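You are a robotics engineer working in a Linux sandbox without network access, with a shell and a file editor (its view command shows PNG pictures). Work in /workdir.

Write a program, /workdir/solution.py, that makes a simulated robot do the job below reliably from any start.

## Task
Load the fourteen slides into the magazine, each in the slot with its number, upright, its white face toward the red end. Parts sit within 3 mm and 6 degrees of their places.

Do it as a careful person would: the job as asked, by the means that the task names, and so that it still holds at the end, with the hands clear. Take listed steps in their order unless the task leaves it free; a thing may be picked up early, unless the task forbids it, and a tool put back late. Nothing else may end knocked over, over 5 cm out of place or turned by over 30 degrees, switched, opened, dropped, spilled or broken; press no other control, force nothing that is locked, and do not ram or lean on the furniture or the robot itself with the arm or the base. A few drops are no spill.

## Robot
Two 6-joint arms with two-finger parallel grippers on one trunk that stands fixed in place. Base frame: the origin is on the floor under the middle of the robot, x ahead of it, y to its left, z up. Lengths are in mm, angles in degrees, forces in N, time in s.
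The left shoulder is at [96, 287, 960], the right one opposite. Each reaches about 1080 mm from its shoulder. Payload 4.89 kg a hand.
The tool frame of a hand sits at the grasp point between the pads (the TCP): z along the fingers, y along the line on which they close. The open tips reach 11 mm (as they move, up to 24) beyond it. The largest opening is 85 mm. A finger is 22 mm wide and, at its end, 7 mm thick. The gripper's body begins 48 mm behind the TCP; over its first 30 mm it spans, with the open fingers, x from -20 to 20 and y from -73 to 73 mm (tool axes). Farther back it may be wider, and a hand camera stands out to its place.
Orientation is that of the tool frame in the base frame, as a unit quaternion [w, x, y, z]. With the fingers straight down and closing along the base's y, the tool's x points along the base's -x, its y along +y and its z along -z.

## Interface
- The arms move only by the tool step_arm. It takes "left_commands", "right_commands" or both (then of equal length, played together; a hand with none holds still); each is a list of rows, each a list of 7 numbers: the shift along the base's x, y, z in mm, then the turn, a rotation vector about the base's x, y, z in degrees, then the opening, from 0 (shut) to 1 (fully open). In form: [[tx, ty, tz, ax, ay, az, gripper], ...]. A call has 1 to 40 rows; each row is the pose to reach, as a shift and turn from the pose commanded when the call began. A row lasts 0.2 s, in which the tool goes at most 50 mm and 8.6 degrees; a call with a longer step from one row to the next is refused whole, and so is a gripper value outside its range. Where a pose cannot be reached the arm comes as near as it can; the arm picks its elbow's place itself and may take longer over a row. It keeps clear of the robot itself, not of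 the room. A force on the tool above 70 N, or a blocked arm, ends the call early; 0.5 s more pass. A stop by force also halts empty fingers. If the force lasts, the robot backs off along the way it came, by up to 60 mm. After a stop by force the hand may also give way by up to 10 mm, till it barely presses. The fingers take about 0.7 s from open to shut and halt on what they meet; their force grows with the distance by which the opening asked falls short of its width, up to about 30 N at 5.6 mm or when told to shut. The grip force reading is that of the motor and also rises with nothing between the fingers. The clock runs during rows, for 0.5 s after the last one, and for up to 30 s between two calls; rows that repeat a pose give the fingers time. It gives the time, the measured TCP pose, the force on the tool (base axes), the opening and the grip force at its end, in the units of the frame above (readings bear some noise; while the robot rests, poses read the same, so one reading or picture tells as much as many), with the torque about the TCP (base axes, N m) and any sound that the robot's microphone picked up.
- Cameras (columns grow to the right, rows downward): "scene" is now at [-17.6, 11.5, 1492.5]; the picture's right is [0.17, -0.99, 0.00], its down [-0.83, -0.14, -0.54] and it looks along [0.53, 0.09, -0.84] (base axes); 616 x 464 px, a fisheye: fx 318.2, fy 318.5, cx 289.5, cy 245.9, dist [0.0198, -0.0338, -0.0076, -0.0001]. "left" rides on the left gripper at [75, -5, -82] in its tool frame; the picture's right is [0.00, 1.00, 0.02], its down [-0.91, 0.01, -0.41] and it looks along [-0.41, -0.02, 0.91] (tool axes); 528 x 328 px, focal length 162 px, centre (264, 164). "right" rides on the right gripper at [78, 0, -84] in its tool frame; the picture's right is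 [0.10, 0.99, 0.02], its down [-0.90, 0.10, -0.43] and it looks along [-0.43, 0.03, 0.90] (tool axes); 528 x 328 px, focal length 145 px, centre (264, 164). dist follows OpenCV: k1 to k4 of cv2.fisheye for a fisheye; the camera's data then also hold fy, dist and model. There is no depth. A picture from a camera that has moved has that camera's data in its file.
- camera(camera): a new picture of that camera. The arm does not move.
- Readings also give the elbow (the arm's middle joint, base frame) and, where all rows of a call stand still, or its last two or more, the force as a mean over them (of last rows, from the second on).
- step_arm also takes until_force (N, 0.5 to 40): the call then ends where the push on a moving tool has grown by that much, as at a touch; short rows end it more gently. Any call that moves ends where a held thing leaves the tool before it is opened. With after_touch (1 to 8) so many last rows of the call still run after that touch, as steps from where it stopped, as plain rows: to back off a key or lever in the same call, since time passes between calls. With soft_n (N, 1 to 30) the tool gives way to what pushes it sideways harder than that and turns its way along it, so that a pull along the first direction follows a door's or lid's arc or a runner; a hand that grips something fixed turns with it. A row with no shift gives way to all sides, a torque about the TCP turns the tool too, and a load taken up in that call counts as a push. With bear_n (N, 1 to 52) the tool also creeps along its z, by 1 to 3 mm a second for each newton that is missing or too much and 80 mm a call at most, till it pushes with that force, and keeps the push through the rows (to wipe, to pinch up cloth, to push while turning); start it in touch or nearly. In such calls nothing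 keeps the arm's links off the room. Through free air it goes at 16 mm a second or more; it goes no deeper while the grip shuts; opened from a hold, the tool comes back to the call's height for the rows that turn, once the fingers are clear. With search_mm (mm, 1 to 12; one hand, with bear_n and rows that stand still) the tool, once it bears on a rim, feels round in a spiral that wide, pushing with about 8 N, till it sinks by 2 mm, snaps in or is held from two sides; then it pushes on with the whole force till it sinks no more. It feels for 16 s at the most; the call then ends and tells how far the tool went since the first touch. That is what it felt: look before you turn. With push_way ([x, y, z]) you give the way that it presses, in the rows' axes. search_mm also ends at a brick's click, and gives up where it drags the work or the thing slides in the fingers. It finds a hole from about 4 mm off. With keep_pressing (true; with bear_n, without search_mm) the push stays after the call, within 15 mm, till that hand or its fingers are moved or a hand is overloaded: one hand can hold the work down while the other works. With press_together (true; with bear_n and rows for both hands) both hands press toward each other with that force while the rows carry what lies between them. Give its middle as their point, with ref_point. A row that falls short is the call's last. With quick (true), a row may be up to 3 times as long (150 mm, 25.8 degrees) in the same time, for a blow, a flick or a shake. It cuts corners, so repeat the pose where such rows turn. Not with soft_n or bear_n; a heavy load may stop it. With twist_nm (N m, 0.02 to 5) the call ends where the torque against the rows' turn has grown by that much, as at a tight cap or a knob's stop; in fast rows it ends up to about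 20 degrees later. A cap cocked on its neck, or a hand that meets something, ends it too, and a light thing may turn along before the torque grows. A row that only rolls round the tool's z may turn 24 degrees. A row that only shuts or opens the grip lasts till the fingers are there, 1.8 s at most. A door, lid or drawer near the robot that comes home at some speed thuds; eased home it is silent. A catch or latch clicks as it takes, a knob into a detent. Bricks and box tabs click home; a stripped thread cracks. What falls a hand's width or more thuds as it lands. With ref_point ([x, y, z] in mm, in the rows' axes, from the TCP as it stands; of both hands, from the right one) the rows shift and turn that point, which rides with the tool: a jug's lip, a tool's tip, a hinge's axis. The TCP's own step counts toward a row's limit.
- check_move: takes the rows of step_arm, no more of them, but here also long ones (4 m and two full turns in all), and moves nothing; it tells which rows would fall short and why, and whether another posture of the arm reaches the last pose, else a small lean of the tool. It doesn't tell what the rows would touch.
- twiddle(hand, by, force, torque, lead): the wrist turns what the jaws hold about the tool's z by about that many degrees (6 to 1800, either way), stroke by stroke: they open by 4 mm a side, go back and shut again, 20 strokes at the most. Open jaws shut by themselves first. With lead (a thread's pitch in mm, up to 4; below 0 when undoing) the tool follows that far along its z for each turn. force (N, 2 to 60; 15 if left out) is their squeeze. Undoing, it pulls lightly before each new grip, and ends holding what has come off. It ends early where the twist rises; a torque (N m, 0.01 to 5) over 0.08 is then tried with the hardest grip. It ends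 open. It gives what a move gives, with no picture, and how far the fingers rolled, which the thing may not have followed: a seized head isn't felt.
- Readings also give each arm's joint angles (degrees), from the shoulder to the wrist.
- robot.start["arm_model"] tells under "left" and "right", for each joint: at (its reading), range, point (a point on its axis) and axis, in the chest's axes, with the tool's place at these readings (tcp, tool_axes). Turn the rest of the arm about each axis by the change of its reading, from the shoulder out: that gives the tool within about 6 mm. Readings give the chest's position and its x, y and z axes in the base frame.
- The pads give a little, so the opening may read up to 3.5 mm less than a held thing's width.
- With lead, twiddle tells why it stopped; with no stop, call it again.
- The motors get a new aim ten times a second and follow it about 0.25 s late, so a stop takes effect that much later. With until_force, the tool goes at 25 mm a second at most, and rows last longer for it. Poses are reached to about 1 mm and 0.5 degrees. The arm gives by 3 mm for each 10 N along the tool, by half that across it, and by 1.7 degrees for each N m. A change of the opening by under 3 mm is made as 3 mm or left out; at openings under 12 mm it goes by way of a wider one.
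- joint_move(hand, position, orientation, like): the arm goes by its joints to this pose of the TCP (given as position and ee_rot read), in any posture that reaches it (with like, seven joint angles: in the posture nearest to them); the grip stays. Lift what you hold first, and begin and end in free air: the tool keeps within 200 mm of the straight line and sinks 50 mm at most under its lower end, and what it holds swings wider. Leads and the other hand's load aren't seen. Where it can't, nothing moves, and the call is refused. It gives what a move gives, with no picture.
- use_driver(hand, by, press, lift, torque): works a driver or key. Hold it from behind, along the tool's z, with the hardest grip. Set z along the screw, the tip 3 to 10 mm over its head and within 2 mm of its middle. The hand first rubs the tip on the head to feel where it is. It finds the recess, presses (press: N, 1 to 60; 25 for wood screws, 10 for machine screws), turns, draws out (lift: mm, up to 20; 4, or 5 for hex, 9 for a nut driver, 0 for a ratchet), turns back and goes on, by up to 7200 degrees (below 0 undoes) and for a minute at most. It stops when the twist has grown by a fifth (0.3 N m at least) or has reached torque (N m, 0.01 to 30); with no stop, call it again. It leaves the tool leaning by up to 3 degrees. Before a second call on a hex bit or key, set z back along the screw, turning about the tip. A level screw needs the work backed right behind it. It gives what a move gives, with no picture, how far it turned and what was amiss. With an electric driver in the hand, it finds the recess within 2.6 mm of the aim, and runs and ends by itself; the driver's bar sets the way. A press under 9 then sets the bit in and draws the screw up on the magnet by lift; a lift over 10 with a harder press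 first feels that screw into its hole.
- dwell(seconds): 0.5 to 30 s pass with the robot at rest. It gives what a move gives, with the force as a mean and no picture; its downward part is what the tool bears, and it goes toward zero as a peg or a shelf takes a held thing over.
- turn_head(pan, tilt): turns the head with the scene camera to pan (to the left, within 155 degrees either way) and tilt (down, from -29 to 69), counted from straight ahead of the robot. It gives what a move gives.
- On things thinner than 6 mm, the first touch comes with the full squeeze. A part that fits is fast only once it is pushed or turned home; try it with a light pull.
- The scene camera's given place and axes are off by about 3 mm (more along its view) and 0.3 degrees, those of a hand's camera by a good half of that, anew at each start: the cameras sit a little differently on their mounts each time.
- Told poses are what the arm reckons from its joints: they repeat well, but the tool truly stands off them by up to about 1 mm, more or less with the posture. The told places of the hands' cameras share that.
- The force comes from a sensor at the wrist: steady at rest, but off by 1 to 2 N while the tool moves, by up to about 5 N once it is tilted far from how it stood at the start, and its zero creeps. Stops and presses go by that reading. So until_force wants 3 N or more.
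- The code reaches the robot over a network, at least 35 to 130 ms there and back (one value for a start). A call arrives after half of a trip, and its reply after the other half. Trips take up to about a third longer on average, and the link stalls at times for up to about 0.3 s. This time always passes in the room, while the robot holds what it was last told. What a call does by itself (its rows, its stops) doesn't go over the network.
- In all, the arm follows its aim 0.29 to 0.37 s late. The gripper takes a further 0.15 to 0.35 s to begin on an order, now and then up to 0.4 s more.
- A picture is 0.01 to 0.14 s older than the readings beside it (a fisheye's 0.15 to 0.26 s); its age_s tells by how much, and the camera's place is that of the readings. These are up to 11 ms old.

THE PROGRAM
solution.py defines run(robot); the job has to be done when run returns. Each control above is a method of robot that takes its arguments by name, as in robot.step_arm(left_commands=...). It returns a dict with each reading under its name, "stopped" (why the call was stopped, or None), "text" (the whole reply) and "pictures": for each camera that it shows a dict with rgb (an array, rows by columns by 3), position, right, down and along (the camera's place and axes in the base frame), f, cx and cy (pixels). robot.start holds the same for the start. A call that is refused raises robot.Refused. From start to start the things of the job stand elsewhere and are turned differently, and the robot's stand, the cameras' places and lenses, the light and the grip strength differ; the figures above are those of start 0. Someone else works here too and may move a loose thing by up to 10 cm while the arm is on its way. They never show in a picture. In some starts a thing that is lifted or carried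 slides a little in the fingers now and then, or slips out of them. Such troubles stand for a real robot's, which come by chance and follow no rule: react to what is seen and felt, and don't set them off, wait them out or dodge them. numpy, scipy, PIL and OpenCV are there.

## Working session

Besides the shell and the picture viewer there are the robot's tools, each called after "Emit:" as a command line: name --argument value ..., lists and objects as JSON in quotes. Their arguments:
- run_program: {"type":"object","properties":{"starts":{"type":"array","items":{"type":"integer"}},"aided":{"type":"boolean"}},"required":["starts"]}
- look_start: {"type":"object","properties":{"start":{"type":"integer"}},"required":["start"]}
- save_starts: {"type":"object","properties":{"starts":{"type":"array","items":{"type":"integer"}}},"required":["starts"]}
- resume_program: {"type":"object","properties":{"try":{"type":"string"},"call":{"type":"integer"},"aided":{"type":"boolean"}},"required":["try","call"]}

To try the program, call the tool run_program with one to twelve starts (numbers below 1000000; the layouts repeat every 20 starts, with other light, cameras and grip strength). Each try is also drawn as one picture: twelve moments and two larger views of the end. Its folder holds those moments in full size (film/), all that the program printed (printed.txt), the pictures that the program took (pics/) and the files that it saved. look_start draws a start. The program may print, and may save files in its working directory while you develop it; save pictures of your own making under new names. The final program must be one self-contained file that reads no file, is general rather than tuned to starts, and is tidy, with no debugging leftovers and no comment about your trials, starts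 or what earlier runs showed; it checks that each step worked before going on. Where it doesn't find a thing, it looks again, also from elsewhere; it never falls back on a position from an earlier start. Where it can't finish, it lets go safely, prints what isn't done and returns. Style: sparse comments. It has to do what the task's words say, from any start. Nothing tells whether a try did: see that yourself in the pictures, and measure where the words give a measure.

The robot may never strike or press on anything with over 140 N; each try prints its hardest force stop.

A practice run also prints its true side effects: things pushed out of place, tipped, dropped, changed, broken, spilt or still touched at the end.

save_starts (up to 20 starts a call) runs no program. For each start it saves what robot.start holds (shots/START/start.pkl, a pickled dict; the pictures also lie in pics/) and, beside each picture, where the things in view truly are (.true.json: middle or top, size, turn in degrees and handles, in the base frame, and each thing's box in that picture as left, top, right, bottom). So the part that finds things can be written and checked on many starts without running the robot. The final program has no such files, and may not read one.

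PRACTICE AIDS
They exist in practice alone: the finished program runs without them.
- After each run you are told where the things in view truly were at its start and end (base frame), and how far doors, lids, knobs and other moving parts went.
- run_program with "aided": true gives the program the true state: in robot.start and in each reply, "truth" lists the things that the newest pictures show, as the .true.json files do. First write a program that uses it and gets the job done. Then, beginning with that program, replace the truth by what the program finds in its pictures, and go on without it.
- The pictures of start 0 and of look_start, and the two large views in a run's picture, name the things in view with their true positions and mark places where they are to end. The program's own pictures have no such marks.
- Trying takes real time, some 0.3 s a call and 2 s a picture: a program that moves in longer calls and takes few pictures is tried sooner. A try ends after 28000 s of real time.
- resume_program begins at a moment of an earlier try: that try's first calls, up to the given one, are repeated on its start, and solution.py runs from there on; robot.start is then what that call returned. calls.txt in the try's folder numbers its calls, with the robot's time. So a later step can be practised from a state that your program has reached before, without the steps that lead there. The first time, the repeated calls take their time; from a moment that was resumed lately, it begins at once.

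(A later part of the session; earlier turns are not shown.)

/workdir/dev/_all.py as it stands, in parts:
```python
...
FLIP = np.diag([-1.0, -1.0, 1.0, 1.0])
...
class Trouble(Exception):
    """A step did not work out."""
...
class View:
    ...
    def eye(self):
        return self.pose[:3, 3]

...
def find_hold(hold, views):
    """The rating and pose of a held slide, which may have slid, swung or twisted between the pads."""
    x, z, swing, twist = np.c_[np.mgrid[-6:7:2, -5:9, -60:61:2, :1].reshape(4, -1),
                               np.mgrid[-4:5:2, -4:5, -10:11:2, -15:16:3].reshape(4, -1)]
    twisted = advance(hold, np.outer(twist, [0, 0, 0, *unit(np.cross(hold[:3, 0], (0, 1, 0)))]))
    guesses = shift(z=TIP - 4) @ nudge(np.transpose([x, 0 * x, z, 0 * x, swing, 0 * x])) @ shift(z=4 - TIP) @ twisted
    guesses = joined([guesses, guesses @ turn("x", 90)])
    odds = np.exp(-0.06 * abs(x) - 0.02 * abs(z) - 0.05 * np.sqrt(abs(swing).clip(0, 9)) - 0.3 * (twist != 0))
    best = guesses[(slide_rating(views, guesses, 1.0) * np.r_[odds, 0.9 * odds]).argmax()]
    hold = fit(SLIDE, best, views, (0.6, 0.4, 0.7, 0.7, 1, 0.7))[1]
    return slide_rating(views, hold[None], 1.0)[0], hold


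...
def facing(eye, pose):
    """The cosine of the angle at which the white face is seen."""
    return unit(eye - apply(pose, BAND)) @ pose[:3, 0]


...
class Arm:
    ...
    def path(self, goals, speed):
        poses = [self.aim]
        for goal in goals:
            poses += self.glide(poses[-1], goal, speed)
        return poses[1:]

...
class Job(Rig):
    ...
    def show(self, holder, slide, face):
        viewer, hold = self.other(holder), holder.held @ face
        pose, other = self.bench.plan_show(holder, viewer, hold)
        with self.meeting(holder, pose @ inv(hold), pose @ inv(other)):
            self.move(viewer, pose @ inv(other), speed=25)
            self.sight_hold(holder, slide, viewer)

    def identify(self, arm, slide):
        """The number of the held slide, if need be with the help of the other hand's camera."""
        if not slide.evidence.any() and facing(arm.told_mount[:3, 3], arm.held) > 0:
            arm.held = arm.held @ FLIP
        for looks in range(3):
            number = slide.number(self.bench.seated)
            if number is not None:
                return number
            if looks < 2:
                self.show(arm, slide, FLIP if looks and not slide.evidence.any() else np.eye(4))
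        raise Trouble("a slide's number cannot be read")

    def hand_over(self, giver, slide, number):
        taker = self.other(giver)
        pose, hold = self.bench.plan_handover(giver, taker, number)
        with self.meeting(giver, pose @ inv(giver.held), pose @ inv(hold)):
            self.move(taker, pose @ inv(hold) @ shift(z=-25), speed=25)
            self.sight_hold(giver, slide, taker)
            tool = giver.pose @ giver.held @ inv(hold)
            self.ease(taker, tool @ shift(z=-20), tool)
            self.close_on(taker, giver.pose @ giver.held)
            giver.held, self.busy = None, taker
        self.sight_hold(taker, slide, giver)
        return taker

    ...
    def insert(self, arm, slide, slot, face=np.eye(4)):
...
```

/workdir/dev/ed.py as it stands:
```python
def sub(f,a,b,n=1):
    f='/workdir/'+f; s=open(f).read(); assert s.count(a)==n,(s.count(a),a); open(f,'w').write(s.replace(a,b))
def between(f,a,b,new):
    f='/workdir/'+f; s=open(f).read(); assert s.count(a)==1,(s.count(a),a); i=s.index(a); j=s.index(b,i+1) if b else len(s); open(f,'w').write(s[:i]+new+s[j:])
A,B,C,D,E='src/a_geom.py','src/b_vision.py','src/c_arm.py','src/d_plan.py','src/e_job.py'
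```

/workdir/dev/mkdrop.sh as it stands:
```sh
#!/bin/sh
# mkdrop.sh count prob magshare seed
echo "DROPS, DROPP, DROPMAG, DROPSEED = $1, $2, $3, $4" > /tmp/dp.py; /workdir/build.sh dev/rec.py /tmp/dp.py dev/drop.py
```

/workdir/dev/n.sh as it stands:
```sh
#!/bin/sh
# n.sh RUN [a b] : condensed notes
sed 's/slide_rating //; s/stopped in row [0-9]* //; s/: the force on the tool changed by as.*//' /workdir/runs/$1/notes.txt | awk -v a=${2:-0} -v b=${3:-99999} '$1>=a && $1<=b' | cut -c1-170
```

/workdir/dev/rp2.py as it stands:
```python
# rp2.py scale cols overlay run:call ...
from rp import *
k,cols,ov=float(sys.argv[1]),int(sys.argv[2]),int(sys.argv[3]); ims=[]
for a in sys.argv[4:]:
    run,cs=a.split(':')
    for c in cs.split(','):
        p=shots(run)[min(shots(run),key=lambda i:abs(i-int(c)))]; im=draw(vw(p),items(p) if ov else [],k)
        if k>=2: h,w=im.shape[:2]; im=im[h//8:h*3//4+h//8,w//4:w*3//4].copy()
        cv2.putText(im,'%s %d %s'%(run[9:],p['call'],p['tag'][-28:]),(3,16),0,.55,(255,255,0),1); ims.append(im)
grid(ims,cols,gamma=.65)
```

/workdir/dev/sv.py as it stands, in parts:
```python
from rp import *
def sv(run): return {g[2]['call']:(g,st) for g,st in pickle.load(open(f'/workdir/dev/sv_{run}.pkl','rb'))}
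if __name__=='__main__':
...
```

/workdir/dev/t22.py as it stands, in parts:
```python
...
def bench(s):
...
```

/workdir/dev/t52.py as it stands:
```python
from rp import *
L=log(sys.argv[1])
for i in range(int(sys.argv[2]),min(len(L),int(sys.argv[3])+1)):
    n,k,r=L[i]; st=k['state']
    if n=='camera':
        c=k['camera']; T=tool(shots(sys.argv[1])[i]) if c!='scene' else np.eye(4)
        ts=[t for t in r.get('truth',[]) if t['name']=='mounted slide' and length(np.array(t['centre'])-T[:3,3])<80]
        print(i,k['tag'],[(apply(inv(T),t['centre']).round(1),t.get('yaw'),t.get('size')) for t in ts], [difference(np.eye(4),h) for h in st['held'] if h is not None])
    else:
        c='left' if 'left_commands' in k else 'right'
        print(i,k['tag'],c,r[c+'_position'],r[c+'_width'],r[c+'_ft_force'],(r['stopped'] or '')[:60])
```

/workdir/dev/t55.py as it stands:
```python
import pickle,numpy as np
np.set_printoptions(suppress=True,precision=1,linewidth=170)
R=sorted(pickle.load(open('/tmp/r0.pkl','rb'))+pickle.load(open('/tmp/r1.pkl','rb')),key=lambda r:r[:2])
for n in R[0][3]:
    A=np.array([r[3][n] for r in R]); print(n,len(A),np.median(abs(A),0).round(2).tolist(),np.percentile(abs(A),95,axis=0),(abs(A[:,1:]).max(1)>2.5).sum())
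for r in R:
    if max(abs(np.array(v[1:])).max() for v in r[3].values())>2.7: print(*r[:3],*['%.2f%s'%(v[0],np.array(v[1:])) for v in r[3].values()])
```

```bash
cd /workdir && cat > /tmp/e.py <<'EOF'
import sys; sys.path.insert(0,'/workdir/dev')
from ed import *
sub(B,'''(0.6, 0.4, 0.7, 0.7, 1, 0.7)''','''(0.6, 0.4, 0.7, 1.5, 1, 1.5)''')
between(E,'''        for looks in range(3):
            number = slide.number''','''    def hand_over(''','''        if slide.number(seated) is None:
            slide.evidence[:] = 0
            self.show(arm, slide, np.eye(4))
        if slide.number(seated) is None:
            self.show(arm, slide, np.eye(4) if slide.evidence.any() else FLIP)
        if slide.number(seated) is None:
            raise Trouble("a slide's number cannot be read")
        return slide.number(seated)

''')
sub(E,'''        if not slide.evidence.any() and facing(arm.told_mount[:3, 3], arm.held) > 0:''','''        seated = self.bench.seated
        if not slide.evidence.any() and facing(arm.told_mount[:3, 3], arm.held) > 0:''')
EOF
python /tmp/e.py; cd dev;  sed -i "s/^V=.*/V={'cur':find_hold}/" t54.py && (python t54.py 0 & python t54.py 1; wait); python t55.py; cd ..; rm -f runs/021_start61/rec.pkl runs/014_start20/rec.pkl; dev/mkdrop.sh 4 0.3 1.0 2
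```

```text
cur 496 [0.78, 0.41, 0.37, 0.46, 0.19] [0.9 1.3 1.1 1.6 0.8] 5
017_start40 359 hand_over/sight_hold 0.43[ 0.9 -3.1  0.7  0. ]
020_start28 418 pick/sight_hold 0.72[ 2.8 -1.8  0.2  0. ]
020_start28 518 pick/sight_hold 0.84[ 3.4 -2.5 -0.5  0. ]
021_start64 396 insert/line_up/sight_hold 0.82[-0.3 -0.3  4.3 -0.2]
021_start67 322 pick/sight_hold 0.78[-0.9 -1.4  4.9  0. ]
1675 solution.py
```

Emit:
run_program --starts '[61,64,62,66,80]' --aided true

```text
start 61: the program ran to its end; ended at 1360 s after 689 calls; force stops 0; side effects: none; picture: runs/022_start61/film.png
truly, at the start (base frame, mm): slide magazine middle [639.0, 47.0, 754.0], turned -166.0 degrees; mounted slide middle [650.0, 258.0, 772.0], turned 91.0 degrees; mounted slide middle [685.0, -275.0, 784.0], turned 67.0 degrees; mounted slide middle [717.0, -204.0, 784.0], turned 67.0 degrees; mounted slide middle [712.0, 415.0, 784.0], turned -89.0 degrees; mounted slide middle [777.0, 416.0, 796.0], turned -89.0 degrees; mounted slide middle [714.0, 337.0, 784.0], turned 91.0 degrees; mounted slide middle [696.0, -117.0, 771.0], turned -110.0 degrees; mounted slide middle [807.0, -159.0, 796.0], turned 66.0 degrees; mounted slide middle [748.0, -132.0, 784.0], turned 66.0 degrees; mounted slide middle [776.0, -230.0, 796.0], turned 66.0 degrees; mounted slide middle [634.0, 318.0, 771.0], turned 93.0 degrees; mounted slide middle [780.0, 260.0, 796.0], turned 90.0 degrees; mounted slide middle [715.0, 259.0, 784.0], turned -90.0 degrees; mounted slide middle [647.0, -165.0, 771.0], turned 58.0 degrees; sorting stand middle [717.0, -204.0, 759.0], turned -114.0 degrees
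truly, at the end (base frame, mm): slide magazine middle [639.0, 47.0, 754.0], turned -166.0 degrees; mounted slide middle [621.0, 43.0, 774.0], turned 104.0 degrees; mounted slide middle [703.0, 63.0, 774.0], turned 104.0 degrees; mounted slide middle [563.0, 28.0, 774.0], turned 104.0 degrees; mounted slide middle [656.0, 52.0, 774.0], turned 104.0 degrees; mounted slide middle [598.0, 36.0, 774.0], turned 104.0 degrees; mounted slide middle [680.0, 57.0, 774.0], turned 104.0 degrees; mounted slide middle [575.0, 32.0, 774.0], turned 104.0 degrees; mounted slide middle [645.0, 48.0, 774.0], turned 104.0 degrees; mounted slide middle [586.0, 34.0, 774.0], turned 104.0 degrees; mounted slide middle [715.0, 66.0, 774.0], turned 104.0 degrees; mounted slide middle [668.0, 54.0, 774.0], turned 104.0 degrees; mounted slide middle [692.0, 60.0, 774.0], turned 104.0 degrees; mounted slide middle [610.0, 39.0, 774.0], turned 104.0 degrees; mounted slide middle [633.0, 45.0, 774.0], turned 104.0 degrees
All slides are in their slots.
setbacks 9 round 0

start 64: the program ran to its end; ended at 1192 s after 645 calls; force stops 0; side effects: none; picture: runs/022_start64/film.png
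truly, at the start (base frame, mm): slide magazine middle [662.0, 75.0, 749.0], turned -165.0 degrees; mounted slide middle [788.0, 406.0, 792.0], turned 113.0 degrees; mounted slide middle [699.0, 283.0, 768.0], turned 113.0 degrees; mounted slide middle [729.0, 380.0, 780.0], turned 113.0 degrees; mounted slide middle [723.0, 203.0, 767.0], turned -67.0 degrees; mounted slide middle [790.0, 237.0, 780.0], turned 113.0 degrees; mounted slide middle [759.0, 309.0, 780.0], turned -66.0 degrees; mounted slide middle [849.0, 262.0, 792.0], turned 113.0 degrees; mounted slide middle [706.0, -193.0, 767.0], turned -96.0 degrees; mounted slide middle [820.0, -197.0, 792.0], turned -91.0 degrees; mounted slide middle [755.0, -196.0, 780.0], turned -91.0 degrees; mounted slide middle [691.0, -118.0, 768.0], turned 90.0 degrees; mounted slide middle [754.0, -274.0, 780.0], turned 89.0 degrees; mounted slide middle [821.0, -119.0, 792.0], turned 89.0 degrees; mounted slide middle [756.0, -118.0, 780.0], turned -91.0 degrees; sorting stand middle [755.0, -196.0, 755.0], turned -91.0 degrees
truly, at the end (base frame, mm): slide magazine middle [662.0, 75.0, 749.0], turned -165.0 degrees; mounted slide middle [645.0, 71.0, 769.0], turned 105.0 degrees; mounted slide middle [587.0, 55.0, 769.0], turned 105.0 degrees; mounted slide middle [679.0, 80.0, 769.0], turned 105.0 degrees; mounted slide middle [622.0, 64.0, 769.0], turned 105.0 degrees; mounted slide middle [598.0, 57.0, 769.0], turned 105.0 degrees; mounted slide middle [668.0, 76.0, 769.0], turned 105.0 degrees; mounted slide middle [610.0, 60.0, 769.0], turned 105.0 degrees; mounted slide middle [691.0, 82.0, 769.0], turned 105.0 degrees; mounted slide middle [633.0, 67.0, 769.0], turned 105.0 degrees; mounted slide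 middle [656.0, 73.0, 769.0], turned 105.0 degrees
All slides are in their slots.
setbacks 5 round 0

start 62: the program ran to its end; ended at 1029 s after 586 calls; force stops 0; side effects: none; picture: runs/022_start62/film.png
truly, at the start (base frame, mm): slide magazine middle [609.0, 61.0, 749.0], turned 3.0 degrees; mounted slide middle [777.0, 191.0, 780.0], turned -70.0 degrees; mounted slide middle [634.0, -181.0, 780.0], turned 49.0 degrees; mounted slide middle [583.0, -241.0, 780.0], turned -131.0 degrees; mounted slide middle [722.0, 337.0, 780.0], turned -70.0 degrees; mounted slide middle [592.0, -151.0, 767.0], turned 58.0 degrees; mounted slide middle [625.0, -72.0, 767.0], turned 43.0 degrees; mounted slide middle [734.0, -165.0, 792.0], turned -131.0 degrees; mounted slide middle [783.0, 360.0, 792.0], turned 110.0 degrees; mounted slide middle [677.0, 236.0, 767.0], turned -71.0 degrees; mounted slide middle [683.0, -224.0, 792.0], turned -131.0 degrees; mounted slide middle [728.0, 176.0, 767.0], turned 108.0 degrees; mounted slide middle [838.0, 214.0, 792.0], turned -70.0 degrees; mounted slide middle [750.0, 264.0, 780.0], turned 110.0 degrees; mounted slide middle [685.0, -122.0, 780.0], turned -131.0 degrees; sorting stand middle [634.0, -181.0, 755.0], turned -131.0 degrees
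truly, at the end (base frame, mm): slide magazine middle [609.0, 61.0, 749.0], turned 3.0 degrees; mounted slide middle [627.0, 62.0, 769.0], turned -88.0 degrees; mounted slide middle [543.0, 58.0, 769.0], turned -87.0 degrees; mounted slide middle [687.0, 65.0, 769.0], turned -87.0 degrees; mounted slide middle [591.0, 60.0, 769.0], turned -87.0 degrees; mounted slide middle [651.0, 63.0, 769.0], turned -88.0 degrees; mounted slide middle [567.0, 60.0, 769.0], turned -87.0 degrees; mounted slide middle [675.0, 65.0, 769.0], turned -88.0 degrees; mounted slide middle [603.0, 60.0, 769.0], turned -88.0 degrees; mounted slide middle [663.0, 64.0, 769.0], turned -87.0 degrees; mounted slide middle [531.0, 58.0, 769.0], turned -87.0 degrees; mounted slide middle [579.0, 59.0, 769.0], turned -87.0 degrees; mounted slide middle [555.0, 59.0, 769.0], turned -88.0 degrees; mounted slide middle [639.0, 62.0, 769.0], turned -88.0 degrees; mounted slide middle [615.0, 61.0, 769.0], turned -87.0 degrees
All slides are in their slots.
setbacks 4 round 0

start 66: the program ran to its end; ended at 1063 s after 588 calls; force stops 0; side effects: none; picture: runs/022_start66/film.png
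truly, at the start (base frame, mm): slide magazine middle [634.0, 104.0, 753.0], turned 88.0 degrees; mounted slide middle [740.0, -93.0, 795.0], turned 81.0 degrees; mounted slide middle [706.0, 359.0, 783.0], turned 93.0 degrees; mounted slide middle [767.0, 440.0, 795.0], turned -87.0 degrees; mounted slide middle [655.0, 342.0, 770.0], turned -89.0 degrees; mounted slide middle [710.0, 281.0, 783.0], turned 93.0 degrees; mounted slide middle [775.0, 284.0, 795.0], turned 93.0 degrees; mounted slide middle [676.0, -83.0, 783.0], turned -99.0 degrees; mounted slide middle [599.0, -149.0, 771.0], turned 81.0 degrees; mounted slide middle [602.0, -71.0, 770.0], turned 80.0 degrees; mounted slide middle [702.0, 437.0, 783.0], turned -87.0 degrees; mounted slide middle [663.0, -160.0, 783.0], turned 81.0 degrees; mounted slide middle [658.0, 268.0, 770.0], turned -83.0 degrees; mounted slide middle [727.0, -170.0, 795.0], turned -99.0 degrees; mounted slide middle [651.0, -237.0, 783.0], turned -99.0 degrees; sorting stand middle [706.0, 359.0, 758.0], turned -87.0 degrees
truly, at the end (base frame, mm): slide magazine middle [634.0, 104.0, 753.0], turned 88.0 degrees; mounted slide middle [635.0, 122.0, 773.0], turned -2.0 degrees; mounted slide middle [632.0, 38.0, 773.0], turned -2.0 degrees; mounted slide middle [636.0, 182.0, 773.0], turned -2.0 degrees; mounted slide middle [634.0, 86.0, 773.0], turned -2.0 degrees; mounted slide middle [634.0, 146.0, 773.0], turned -2.0 degrees; mounted slide middle [632.0, 62.0, 773.0], turned -2.0 degrees; mounted slide middle [636.0, 170.0, 773.0], turned -2.0 degrees; mounted slide middle [634.0, 98.0, 773.0], turned -2.0 degrees; mounted slide middle [635.0, 158.0, 773.0], turned -2.0 degrees; mounted slide middle [632.0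, 26.0, 773.0], turned -1.0 degrees; mounted slide middle [632.0, 74.0, 773.0], turned -2.0 degrees; mounted slide middle [632.0, 50.0, 773.0], turned -2.0 degrees; mounted slide middle [635.0, 134.0, 773.0], turned -1.0 degrees; mounted slide middle [633.0, 110.0, 773.0], turned -2.0 degrees
All slides are in their slots.
setbacks 4 round 0

start 80: the program ran to its end; ended at 1113 s after 590 calls; force stops 0; side effects: none; picture: runs/022_start80/film.png
truly, at the start (base frame, mm): slide magazine middle [772.0, 113.0, 756.0], turned -178.0 degrees; mounted slide middle [940.0, -138.0, 798.0], turned -117.0 degrees; mounted slide middle [888.0, 553.0, 786.0], turned 59.0 degrees; mounted slide middle [751.0, 453.0, 774.0], turned 59.0 degrees; mounted slide middle [882.0, -109.0, 786.0], turned 63.0 degrees; mounted slide middle [807.0, 419.0, 786.0], turned 59.0 degrees; mounted slide middle [786.0, 538.0, 773.0], turned -115.0 degrees; mounted slide middle [847.0, -179.0, 786.0], turned 63.0 degrees; mounted slide middle [943.0, 519.0, 798.0], turned 59.0 degrees; mounted slide middle [847.0, 486.0, 786.0], turned -121.0 degrees; mounted slide middle [810.0, -75.0, 773.0], turned -114.0 degrees; mounted slide middle [863.0, 386.0, 798.0], turned 59.0 degrees; mounted slide middle [975.0, -68.0, 798.0], turned -116.0 degrees; mounted slide middle [916.0, -39.0, 786.0], turned -116.0 degrees; mounted slide middle [858.0, -11.0, 774.0], turned 64.0 degrees
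truly, at the end (base frame, mm): slide magazine middle [772.0, 113.0, 756.0], turned -178.0 degrees; mounted slide middle [754.0, 111.0, 776.0], turned 92.0 degrees; mounted slide middle [838.0, 115.0, 776.0], turned 93.0 degrees; mounted slide middle [694.0, 110.0, 776.0], turned 92.0 degrees; mounted slide middle [789.0, 114.0, 776.0], turned 92.0 degrees; mounted slide middle [729.0, 111.0, 776.0], turned 92.0 degrees; mounted slide middle [814.0, 115.0, 776.0], turned 92.0 degrees; mounted slide middle [706.0, 110.0, 776.0], turned 92.0 degrees; mounted slide middle [778.0, 113.0, 776.0], turned 92.0 degrees; mounted slide middle [717.0, 110.0, 776.0], turned 92.0 degrees; mounted slide middle [849.0, 115.0, 776.0], turned 92.0 degrees; mounted slide middle [802.0, 114.0, 776.0], turned 92.0 degrees; mounted slide middle [825.0, 115.0, 776.0], turned 92.0 degrees; mounted slide middle [741.0, 112.0, 776.0], turned 92.0 degrees; mounted slide middle [766.0, 112.0, 776.0], turned 92.0 degrees
All slides are in their slots.
setbacks 3 round 0
```

```bash
cd /workdir && for r in 61 64 62 66 80; do echo "== $r"; dev/n.sh 022_start$r | grep -E 'DROP|Setback|plan_pick.*(n\[.*(0\.[2-9]|1\. *)\] z|z\[.* -?0\.[0-9 ]*\] *$)' | grep -v 'injected' | sed 's/DROP.*mag/DROP/' | cut -c1-140 | head -24; done
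```

```text
== 61
96 DROP [ 18.   0. 161.]
111 plan_pick right [ 0.   0.  36.5  0.   0.   0. ] 62.0 slide [622.  42.  45.] n[1.  0.2 0. ] z[ 0.1 -0.4 -0.9] 
120 DROP [ 19. -16. 145.]
189 DROP [ 29. -27. 161.]
196 plan_pick left [ 0.   0.  36.5 90.   0.   0. ] 62.0 slide [585. 138.  26.] n[-1.  -0.3 -0. ] z[ 0.3 -1.  -0. ] 
206 DROP [ 99. -56. 166.]
389 Setback: the slide slipped out of the right hand
424 Setback: slide 1 is not seen in its slot
455 plan_pick right [ 0.   0.  15.5  0.  90.   0. ] 62.0 slide [643. -52.   4.] n[-0.  0.  1.] z[ 0.2 -1.   0. ] 
487 plan_pick right [  0.    0.   15.5  69.3  69.3 -69.3] 62.0 slide [501.  57.   3.] n[-0. -0.  1.] z[-0.1 -1.  -0. ] 
545 plan_pick right [ 16.1   0.   34.3 -87.8  23.5  23.5] 62.0 slide [623.  37.  46.] n[-1.  -0.2  0. ] z[-0.2  0.8 -0.5] 
563 Setback: the slide slipped out of the right hand
570 plan_pick right [  0.    0.   20.3  69.3  69.3 -69.3] 62.0 slide [600. -40.   5.] n[0. 0. 1.] z[ 0.8  0.6 -0. ] 
580 Setback: the slide slipped out of the right hand
587 plan_pick right [15.7  0.  22.4  0.  75.   0. ] 62.0 slide [622. -31.   8.] n[-0.  0.  1.] z[ 0.5  0.8 -0. ] 
596 Setback: no handover brings the slide upright
606 plan_pick right [ 0.   0.  15.5  0.  90.   0. ] 62.0 slide [463. -13.   3.] n[-0.  0.  1.] z[ 1. -0.  0.] 
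== 64
87 DROP [-66.   0. 161.]
156 DROP [-42.   0. 161.]
307 DROP [-30.  26. 161.]
433 DROP [-53.  26. 163.]
508 Setback: a slide is not where it was seen
535 plan_pick right [  0.    0.   15.5  69.3  69.3 -69.3] 62.0 slide [694.  16.   6.] n[ 0. -0.  1.] z[ 1.   0.2 -0. ] 
== 62
87 DROP [-18.   0. 162.]
150 DROP [ 30.  -0. 163.]
167 DROP [ 18.   0. 161.]
173 plan_pick left [ 0.   0.  36.5 90.   0.   0. ] 62.0 slide [627.  64.  44.] n[-1. -0.  0.] z[ 0.  -0.9 -0.5] 
229 DROP [-54.   0. 162.]
235 plan_pick left [ -0.    0.   31.7 -90.   -0.   -0. ] 62.0 slide [554.  63.  48.] n[-1.  -0.1 -0.1] z[-0.1  0.9 -0.4] 
491 plan_pick left [ 0.   0.  20.3  0.  90.   0. ] 62.0 slide [582. 165.   0.] n[-0. -0.  1.] z[0.8 0.6 0. ] 
== 66
111 DROP [-66.   1. 161.]
118 plan_pick right [ 8.   0.  36.5 90.   0.   0. ] 62.0 slide [638.  37.  46.] n[0. 1. 0.] z[-0.8  0.  -0.6] 
127 DROP [-74.  20. 166.]
199 DROP [-42.   1. 161.]
217 plan_pick right [ 0.   0.  36.5  0.   0.   0. ] 62.0 slide [628.  60.  47.] n[-0.  -1.   0.1] z[ 0.4 -0.1 -0.9] 
366 DROP [ 66. -27. 160.]
517 plan_pick right [ 0.   0.  36.5  0.   0.   0. ] 62.0 slide [631.  37.  44.] n[-0. -1. -0.] z[-0.4  0.1 -0.9] 
== 80
160 DROP [ 54.  -0. 161.]
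170 plan_pick right [ 0.   0.  36.5 90.   0.   0. ] 62.0 slide [718. 110.  46.] n[-1. -0.  0.] z[ 0.  -0.9 -0.4] 
179 DROP [ 49.  38. 166.]
403 Setback: no handover brings the slide upright
462 plan_pick right [ 0.   0.  15.5  0.  90.   0. ] 62.0 slide [769.  12.   3.] n[-0.  0.  1.] z[ 1. -0. -0.] 
496 plan_pick right [   0.     0.    20.3 -127.3   -0.   127.3] 62.0 slide [715. -80.   3.] n[-0.  0.  1.] z[0.9 0.3 0. ] 
```

```bash
cd /workdir && dev/n.sh 022_start61 383 445 | grep -v 'track\|fit mag\|sight'; dev/n.sh 022_start61 545 597 | grep -v 'track\|fit mag\|read_band'; dev/n.sh 022_start80 385 404 | grep -v 'track\|fit mag\|read_band'
```

```text
384 read_band 12 0.93 0.80 
388 find_hold 0.91 d[ 0.2 -0.1 -0.2 -0.1  0.2 -0.1] n=1 
388 read_band 12 0.92 0.79 
389 STOP insert/line_up/travel/cross/move/_dropping (right hand): the held thing left the tool; the comma
389 TROUBLE load the slide slipped out of the right hand
389 Setback: the slide slipped out of the right hand
396 find_slides [641. -65.]: 0.96[643. -52.   4.] n[ 0. -0. -1.] z[-0.2  1.  -0. ] 
399 read_band 8 0.89 0.80 
399 inspect [8] seated 9 loose 5 
405 read_band 1 0.92 0.85 
407 read_band 1 0.92 0.89 
407 plan_pick right [ 0.   0.  36.5  0.   0.   0. ] 62.0 slide [ 776. -230.   60.] n[ 0.9 -0.4  0. ] z[ 0. -0. -1.] 
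409 read_band 1 0.93 0.81 
413 find_hold 0.90 d[ 0.2 -0.2 -1.  -0.1 -0.  -0. ] n=1 
413 read_band 1 0.96 0.78 
417 find_hold 0.62 d[-0.2 -0.2  0.8 -0.   0.1 -0.1] n=1 
417 read_band 1 0.91 0.74 
424 read_band 11 0.49 0.46 
424 TROUBLE load slide 1 is not seen in its slot
424 Setback: slide 1 is not seen in its slot
430 find_slides [712.  65.]:  
436 read_band 7 0.93 0.74 
438 read_band 7 0.94 0.76 
438 plan_pick right [ 0.   0.  36.5  0.   0.   0. ] 62.0 slide [ 807. -159.   60.] n[ 0.9 -0.4 -0. ] z[-0.  0. -1.] 
440 read_band 7 0.93 0.78 
444 find_hold 0.73 d[-0.  -0.2 -0.2  0.1  0.4  0.2] n=1 
444 read_band 7 0.95 0.77 
545 load DONE 13 t=1062 
545 plan_pick right [ 16.1   0.   34.3 -87.8  23.5  23.5] 62.0 slide [623.  37.  46.] n[-1.  -0.2  0. ] z[-0.2  0.8 -0.5] 
548 sight 0.65 
550 sight 0.69 
554 find_hold 0.75 d[-0.  -0.1 -0.   0.7 -0.2 -0.6] n=1 
554 plan_show [480. -14. 136.] n[-0.4  0.9  0.2] z[-0.8 -0.3 -0.5] [ 53.7 -36.   -2.2 -44.3  59.3 101.9] 
559 find_hold 0.82 d[ 0.2  0.  -0.3  0.2  0.5  0.2] n=2 
561 plan_handover [480. -14.  86.] n[ 0.2 -0.4 -0.9] z[-1.  -0.  -0.2] [ -7.7   0.   22.4  75.7 -58.1  58.1] 
563 STOP hand_over/meeting/travel/cross/move/_dropping (right hand): the held thing left the tool; the comm
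563 TROUBLE load the slide slipped out of the right hand
563 Setback: the slide slipped out of the right hand
570 find_slides [476. -48.]: 0.94[600. -40.   5.] n[-0. -0. -1.] z[-0.8 -0.6  0. ] 
570 plan_pick right [  0.    0.   20.3  69.3  69.3 -69.3] 62.0 slide [600. -40.   5.] n[0. 0. 1.] z[ 0.8  0.6 -0. ] 
572 sight 0.95 
574 sight 0.90 
575 STOP pick/feel/_dropping (right hand)
579 find_hold 0.82 d[ 0.3 -0.3  0.8 -0.2 -0.3  0.6] n=1 
579 plan_handover [480. -14.  86.] n[-0.1 -0.7  0.7] z[ 0.1 -0.7 -0.7] [ 0.   0.  36.5  0.   0.   0. ] 
580 STOP hand_over/meeting/travel/cross/move/_dropping (right hand): the held thing left the tool; the comma
580 TROUBLE load the slide slipped out of the right hand
580 Setback: the slide slipped out of the right hand
587 find_slides [588. -39.]: 0.88[622. -31.   8.] n[ 0. -0. -1.] z[ 0.5  0.8 -0. ] 
587 plan_pick right [15.7  0.  22.4  0.  75.   0. ] 62.0 slide [622. -31.   8.] n[-0.  0.  1.] z[ 0.5  0.8 -0. ] 
590 sight 0.97 
592 sight 0.93 
596 find_hold 0.74 d[-0.2 -0.3  0.9  0.5  0.6 -0.2] n=1 
596 TROUBLE plan_handover no handover brings the slide upright
596 TROUBLE load no handover brings the slide upright
596 Setback: no handover brings the slide upright
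391 load DONE 11 t=728 
393 sight 0.92 
395 sight 0.92 
395 plan_pick right [ 8.1  0.  34.3  0.  30.   0. ] 62.0 slide [975. -68.  60.] n[-0.9  0.4  0. ] z[-0.  0. -1.] 
397 sight 0.88 
399 sight 0.86 
403 find_hold 0.79 d[-0.2  0.1  0.3 -0.3 -0.6 -0. ] n=1 
403 TROUBLE plan_handover no handover brings the slide upright
403 TROUBLE load no handover brings the slide upright
403 Setback: no handover brings the slide upright
```

```bash
cd /workdir && dev/n.sh 022_start61 416 432; dev/n.sh 022_start61 515 546; cd dev; python t52.py 022_start61 417 424 | cut -c1-260; python rp2.py 2 4 1 022_start61:417,420,424,430 022_start64:508
```

```text
416 fit mag 0.89 [0.1 0.4 0.1] 
417 find_hold 0.62 d[-0.2 -0.2  0.8 -0.   0.1 -0.1] n=1 
417 read_band 1 0.91 0.74 
420 fit mag 0.91 [0.  0.3 0.2] 
424 fit mag 0.92 [-0.  -0.2 -0.2] 
424 read_band 11 0.49 0.46 
424 TROUBLE load slide 1 is not seen in its slot
424 Setback: slide 1 is not seen in its slot
430 track mag 0.93 [-0.4 -0.   0.1] 
430 track mag 0.93 [-0. -0. -0.] 
430 find_slides [712.  65.]:  
432 sight 0.83 
516 fit mag 0.91 [-0.2  0.3  0. ] 
517 load DONE 12 t=1016 
520 sight 0.66 
522 sight 0.52 
524 sight 0.78 
526 sight 0.71 
526 read_band 1 0.95 0.87 
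526 plan_pick right [-8.   0.  36.5  0.   0.   0. ] 62.0 slide [713.  66.  34.] n[1.  0.2 0. ] z[ 0. -0. -1.] 
528 sight 0.67 
528 read_band 1 0.94 0.85 
530 sight 0.72 
530 read_band 1 0.91 0.83 
534 find_hold 0.69 d[ 0.7 -0.  -1.9  0.3  1.3 -0.4] n=1 
534 read_band 1 0.86 0.66 
537 fit mag 0.89 [ 0.  -0.3  0. ] 
538 find_hold 0.64 d[-0.2 -0.3 -0.1 -0.5 -0.   0.3] n=1 
538 read_band 1 0.87 0.67 
541 fit mag 0.90 [-0.1 -0.3  0.2] 
545 fit mag 0.93 [-0.   0.1 -0.1] 
545 read_band 1 0.91 0.83 
545 load DONE 13 t=1062 
545 plan_pick right [ 16.1   0.   34.3 -87.8  23.5  23.5] 62.0 slide [623.  37.  46.] n[-1.  -0.2  0. ] z[-0.2  0.8 -0.5] 
417 insert/line_up/sight_hold [(array([ 0.2, -0.4, 37.5]), 104.0, [50.0, 3.0, 50.0])] [array([ 0.32, -0.19, 36.15, -0.2 , -0.25, -0.19])]
418 insert/move/_dropping right [715.8, 64.9, 873.6] 50.0 [-0.1, 0.4, 0.4] 
419 insert/feel/_dropping right [715.0, 65.0, 821.1] 50.0 [0.3, 0.6, 0.2] 
420 insert [(array([-12.4,  -0.5,  47. ]), 104.0, [50.0, 3.0, 50.0]), (array([-59.9,  -0.1,  46.8]), 104.0, [50.0, 3.0, 50.0]), (array([-36.4,   0.6,  46.9]), 104.0, [50.0, 3.0, 50.0]), (array([ 0. , -0.6, 38.1]), 104.0, [50.0, 3.0, 50.0]), (array([-48.5,  -0.
421 insert/grip/move/_dropping right [715.1, 65.0, 821.1] 62.1 [0.2, 0.6, 0.3] 
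422 inspect/read_slot/travel/cross/move/_dropping right [712.0, 64.9, 858.7] 62.1 [0.4, 0.6, 0.1] 
423 inspect/read_slot/travel/cross/ease/feel/_dropping right [712.1, 65.1, 826.3] 62.1 [0.1, 0.4, 0.4] 
424 inspect/read_slot [(array([-9.4, -0.1, 52.3]), 104.0, [50.0, 3.0, 50.0]), (array([-56.9,   0.3,  52.3]), 104.0, [50.0, 3.0, 50.0]), (array([-33.4,   1.1,  52.3]), 104.0, [50.0, 3.0, 50.0]), (array([ 2.3, -1.3, 48.3]), 104.0, [50.0, 3.0, 50.0]), (array([-45
```

View /workdir/m1.png

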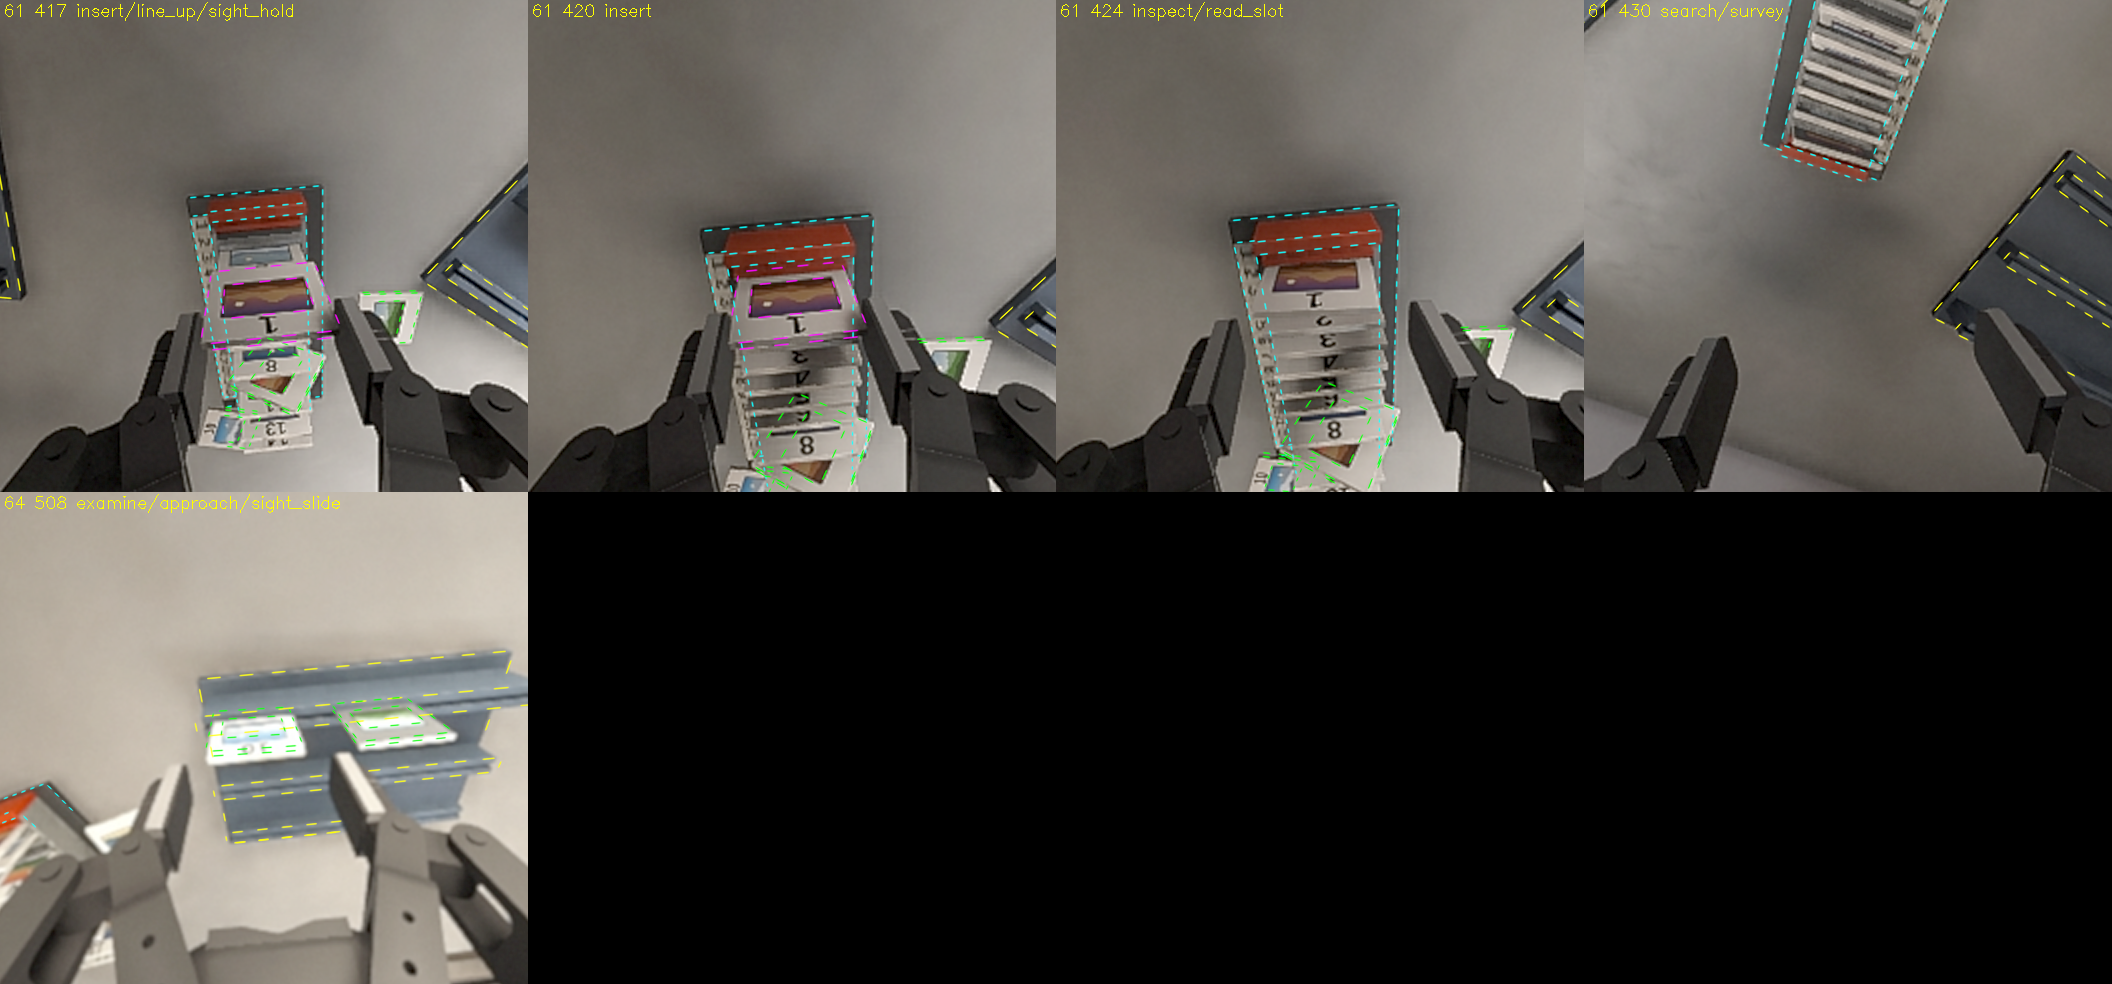

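```bash
cd /workdir && python - <<'EOF'
import glob,cv2,numpy as np
ims=[]
for r in sorted(glob.glob('runs/02[012]_start*')):
    f=sorted(glob.glob(r+'/pics/*scene.png'))
    if len(f)<2: continue
    im=cv2.imread(f[min(2,len(f)-1)]); cv2.putText(im,r[5:],(3,16),0,.6,(0,255,255),1); ims.append(im[:400])
ims=ims[:12]
cv2.imwrite('m1.png',np.vstack([np.hstack(ims[i:i+3]) for i in range(0,12,3)]))
EOF
```

```text
(no output)
```

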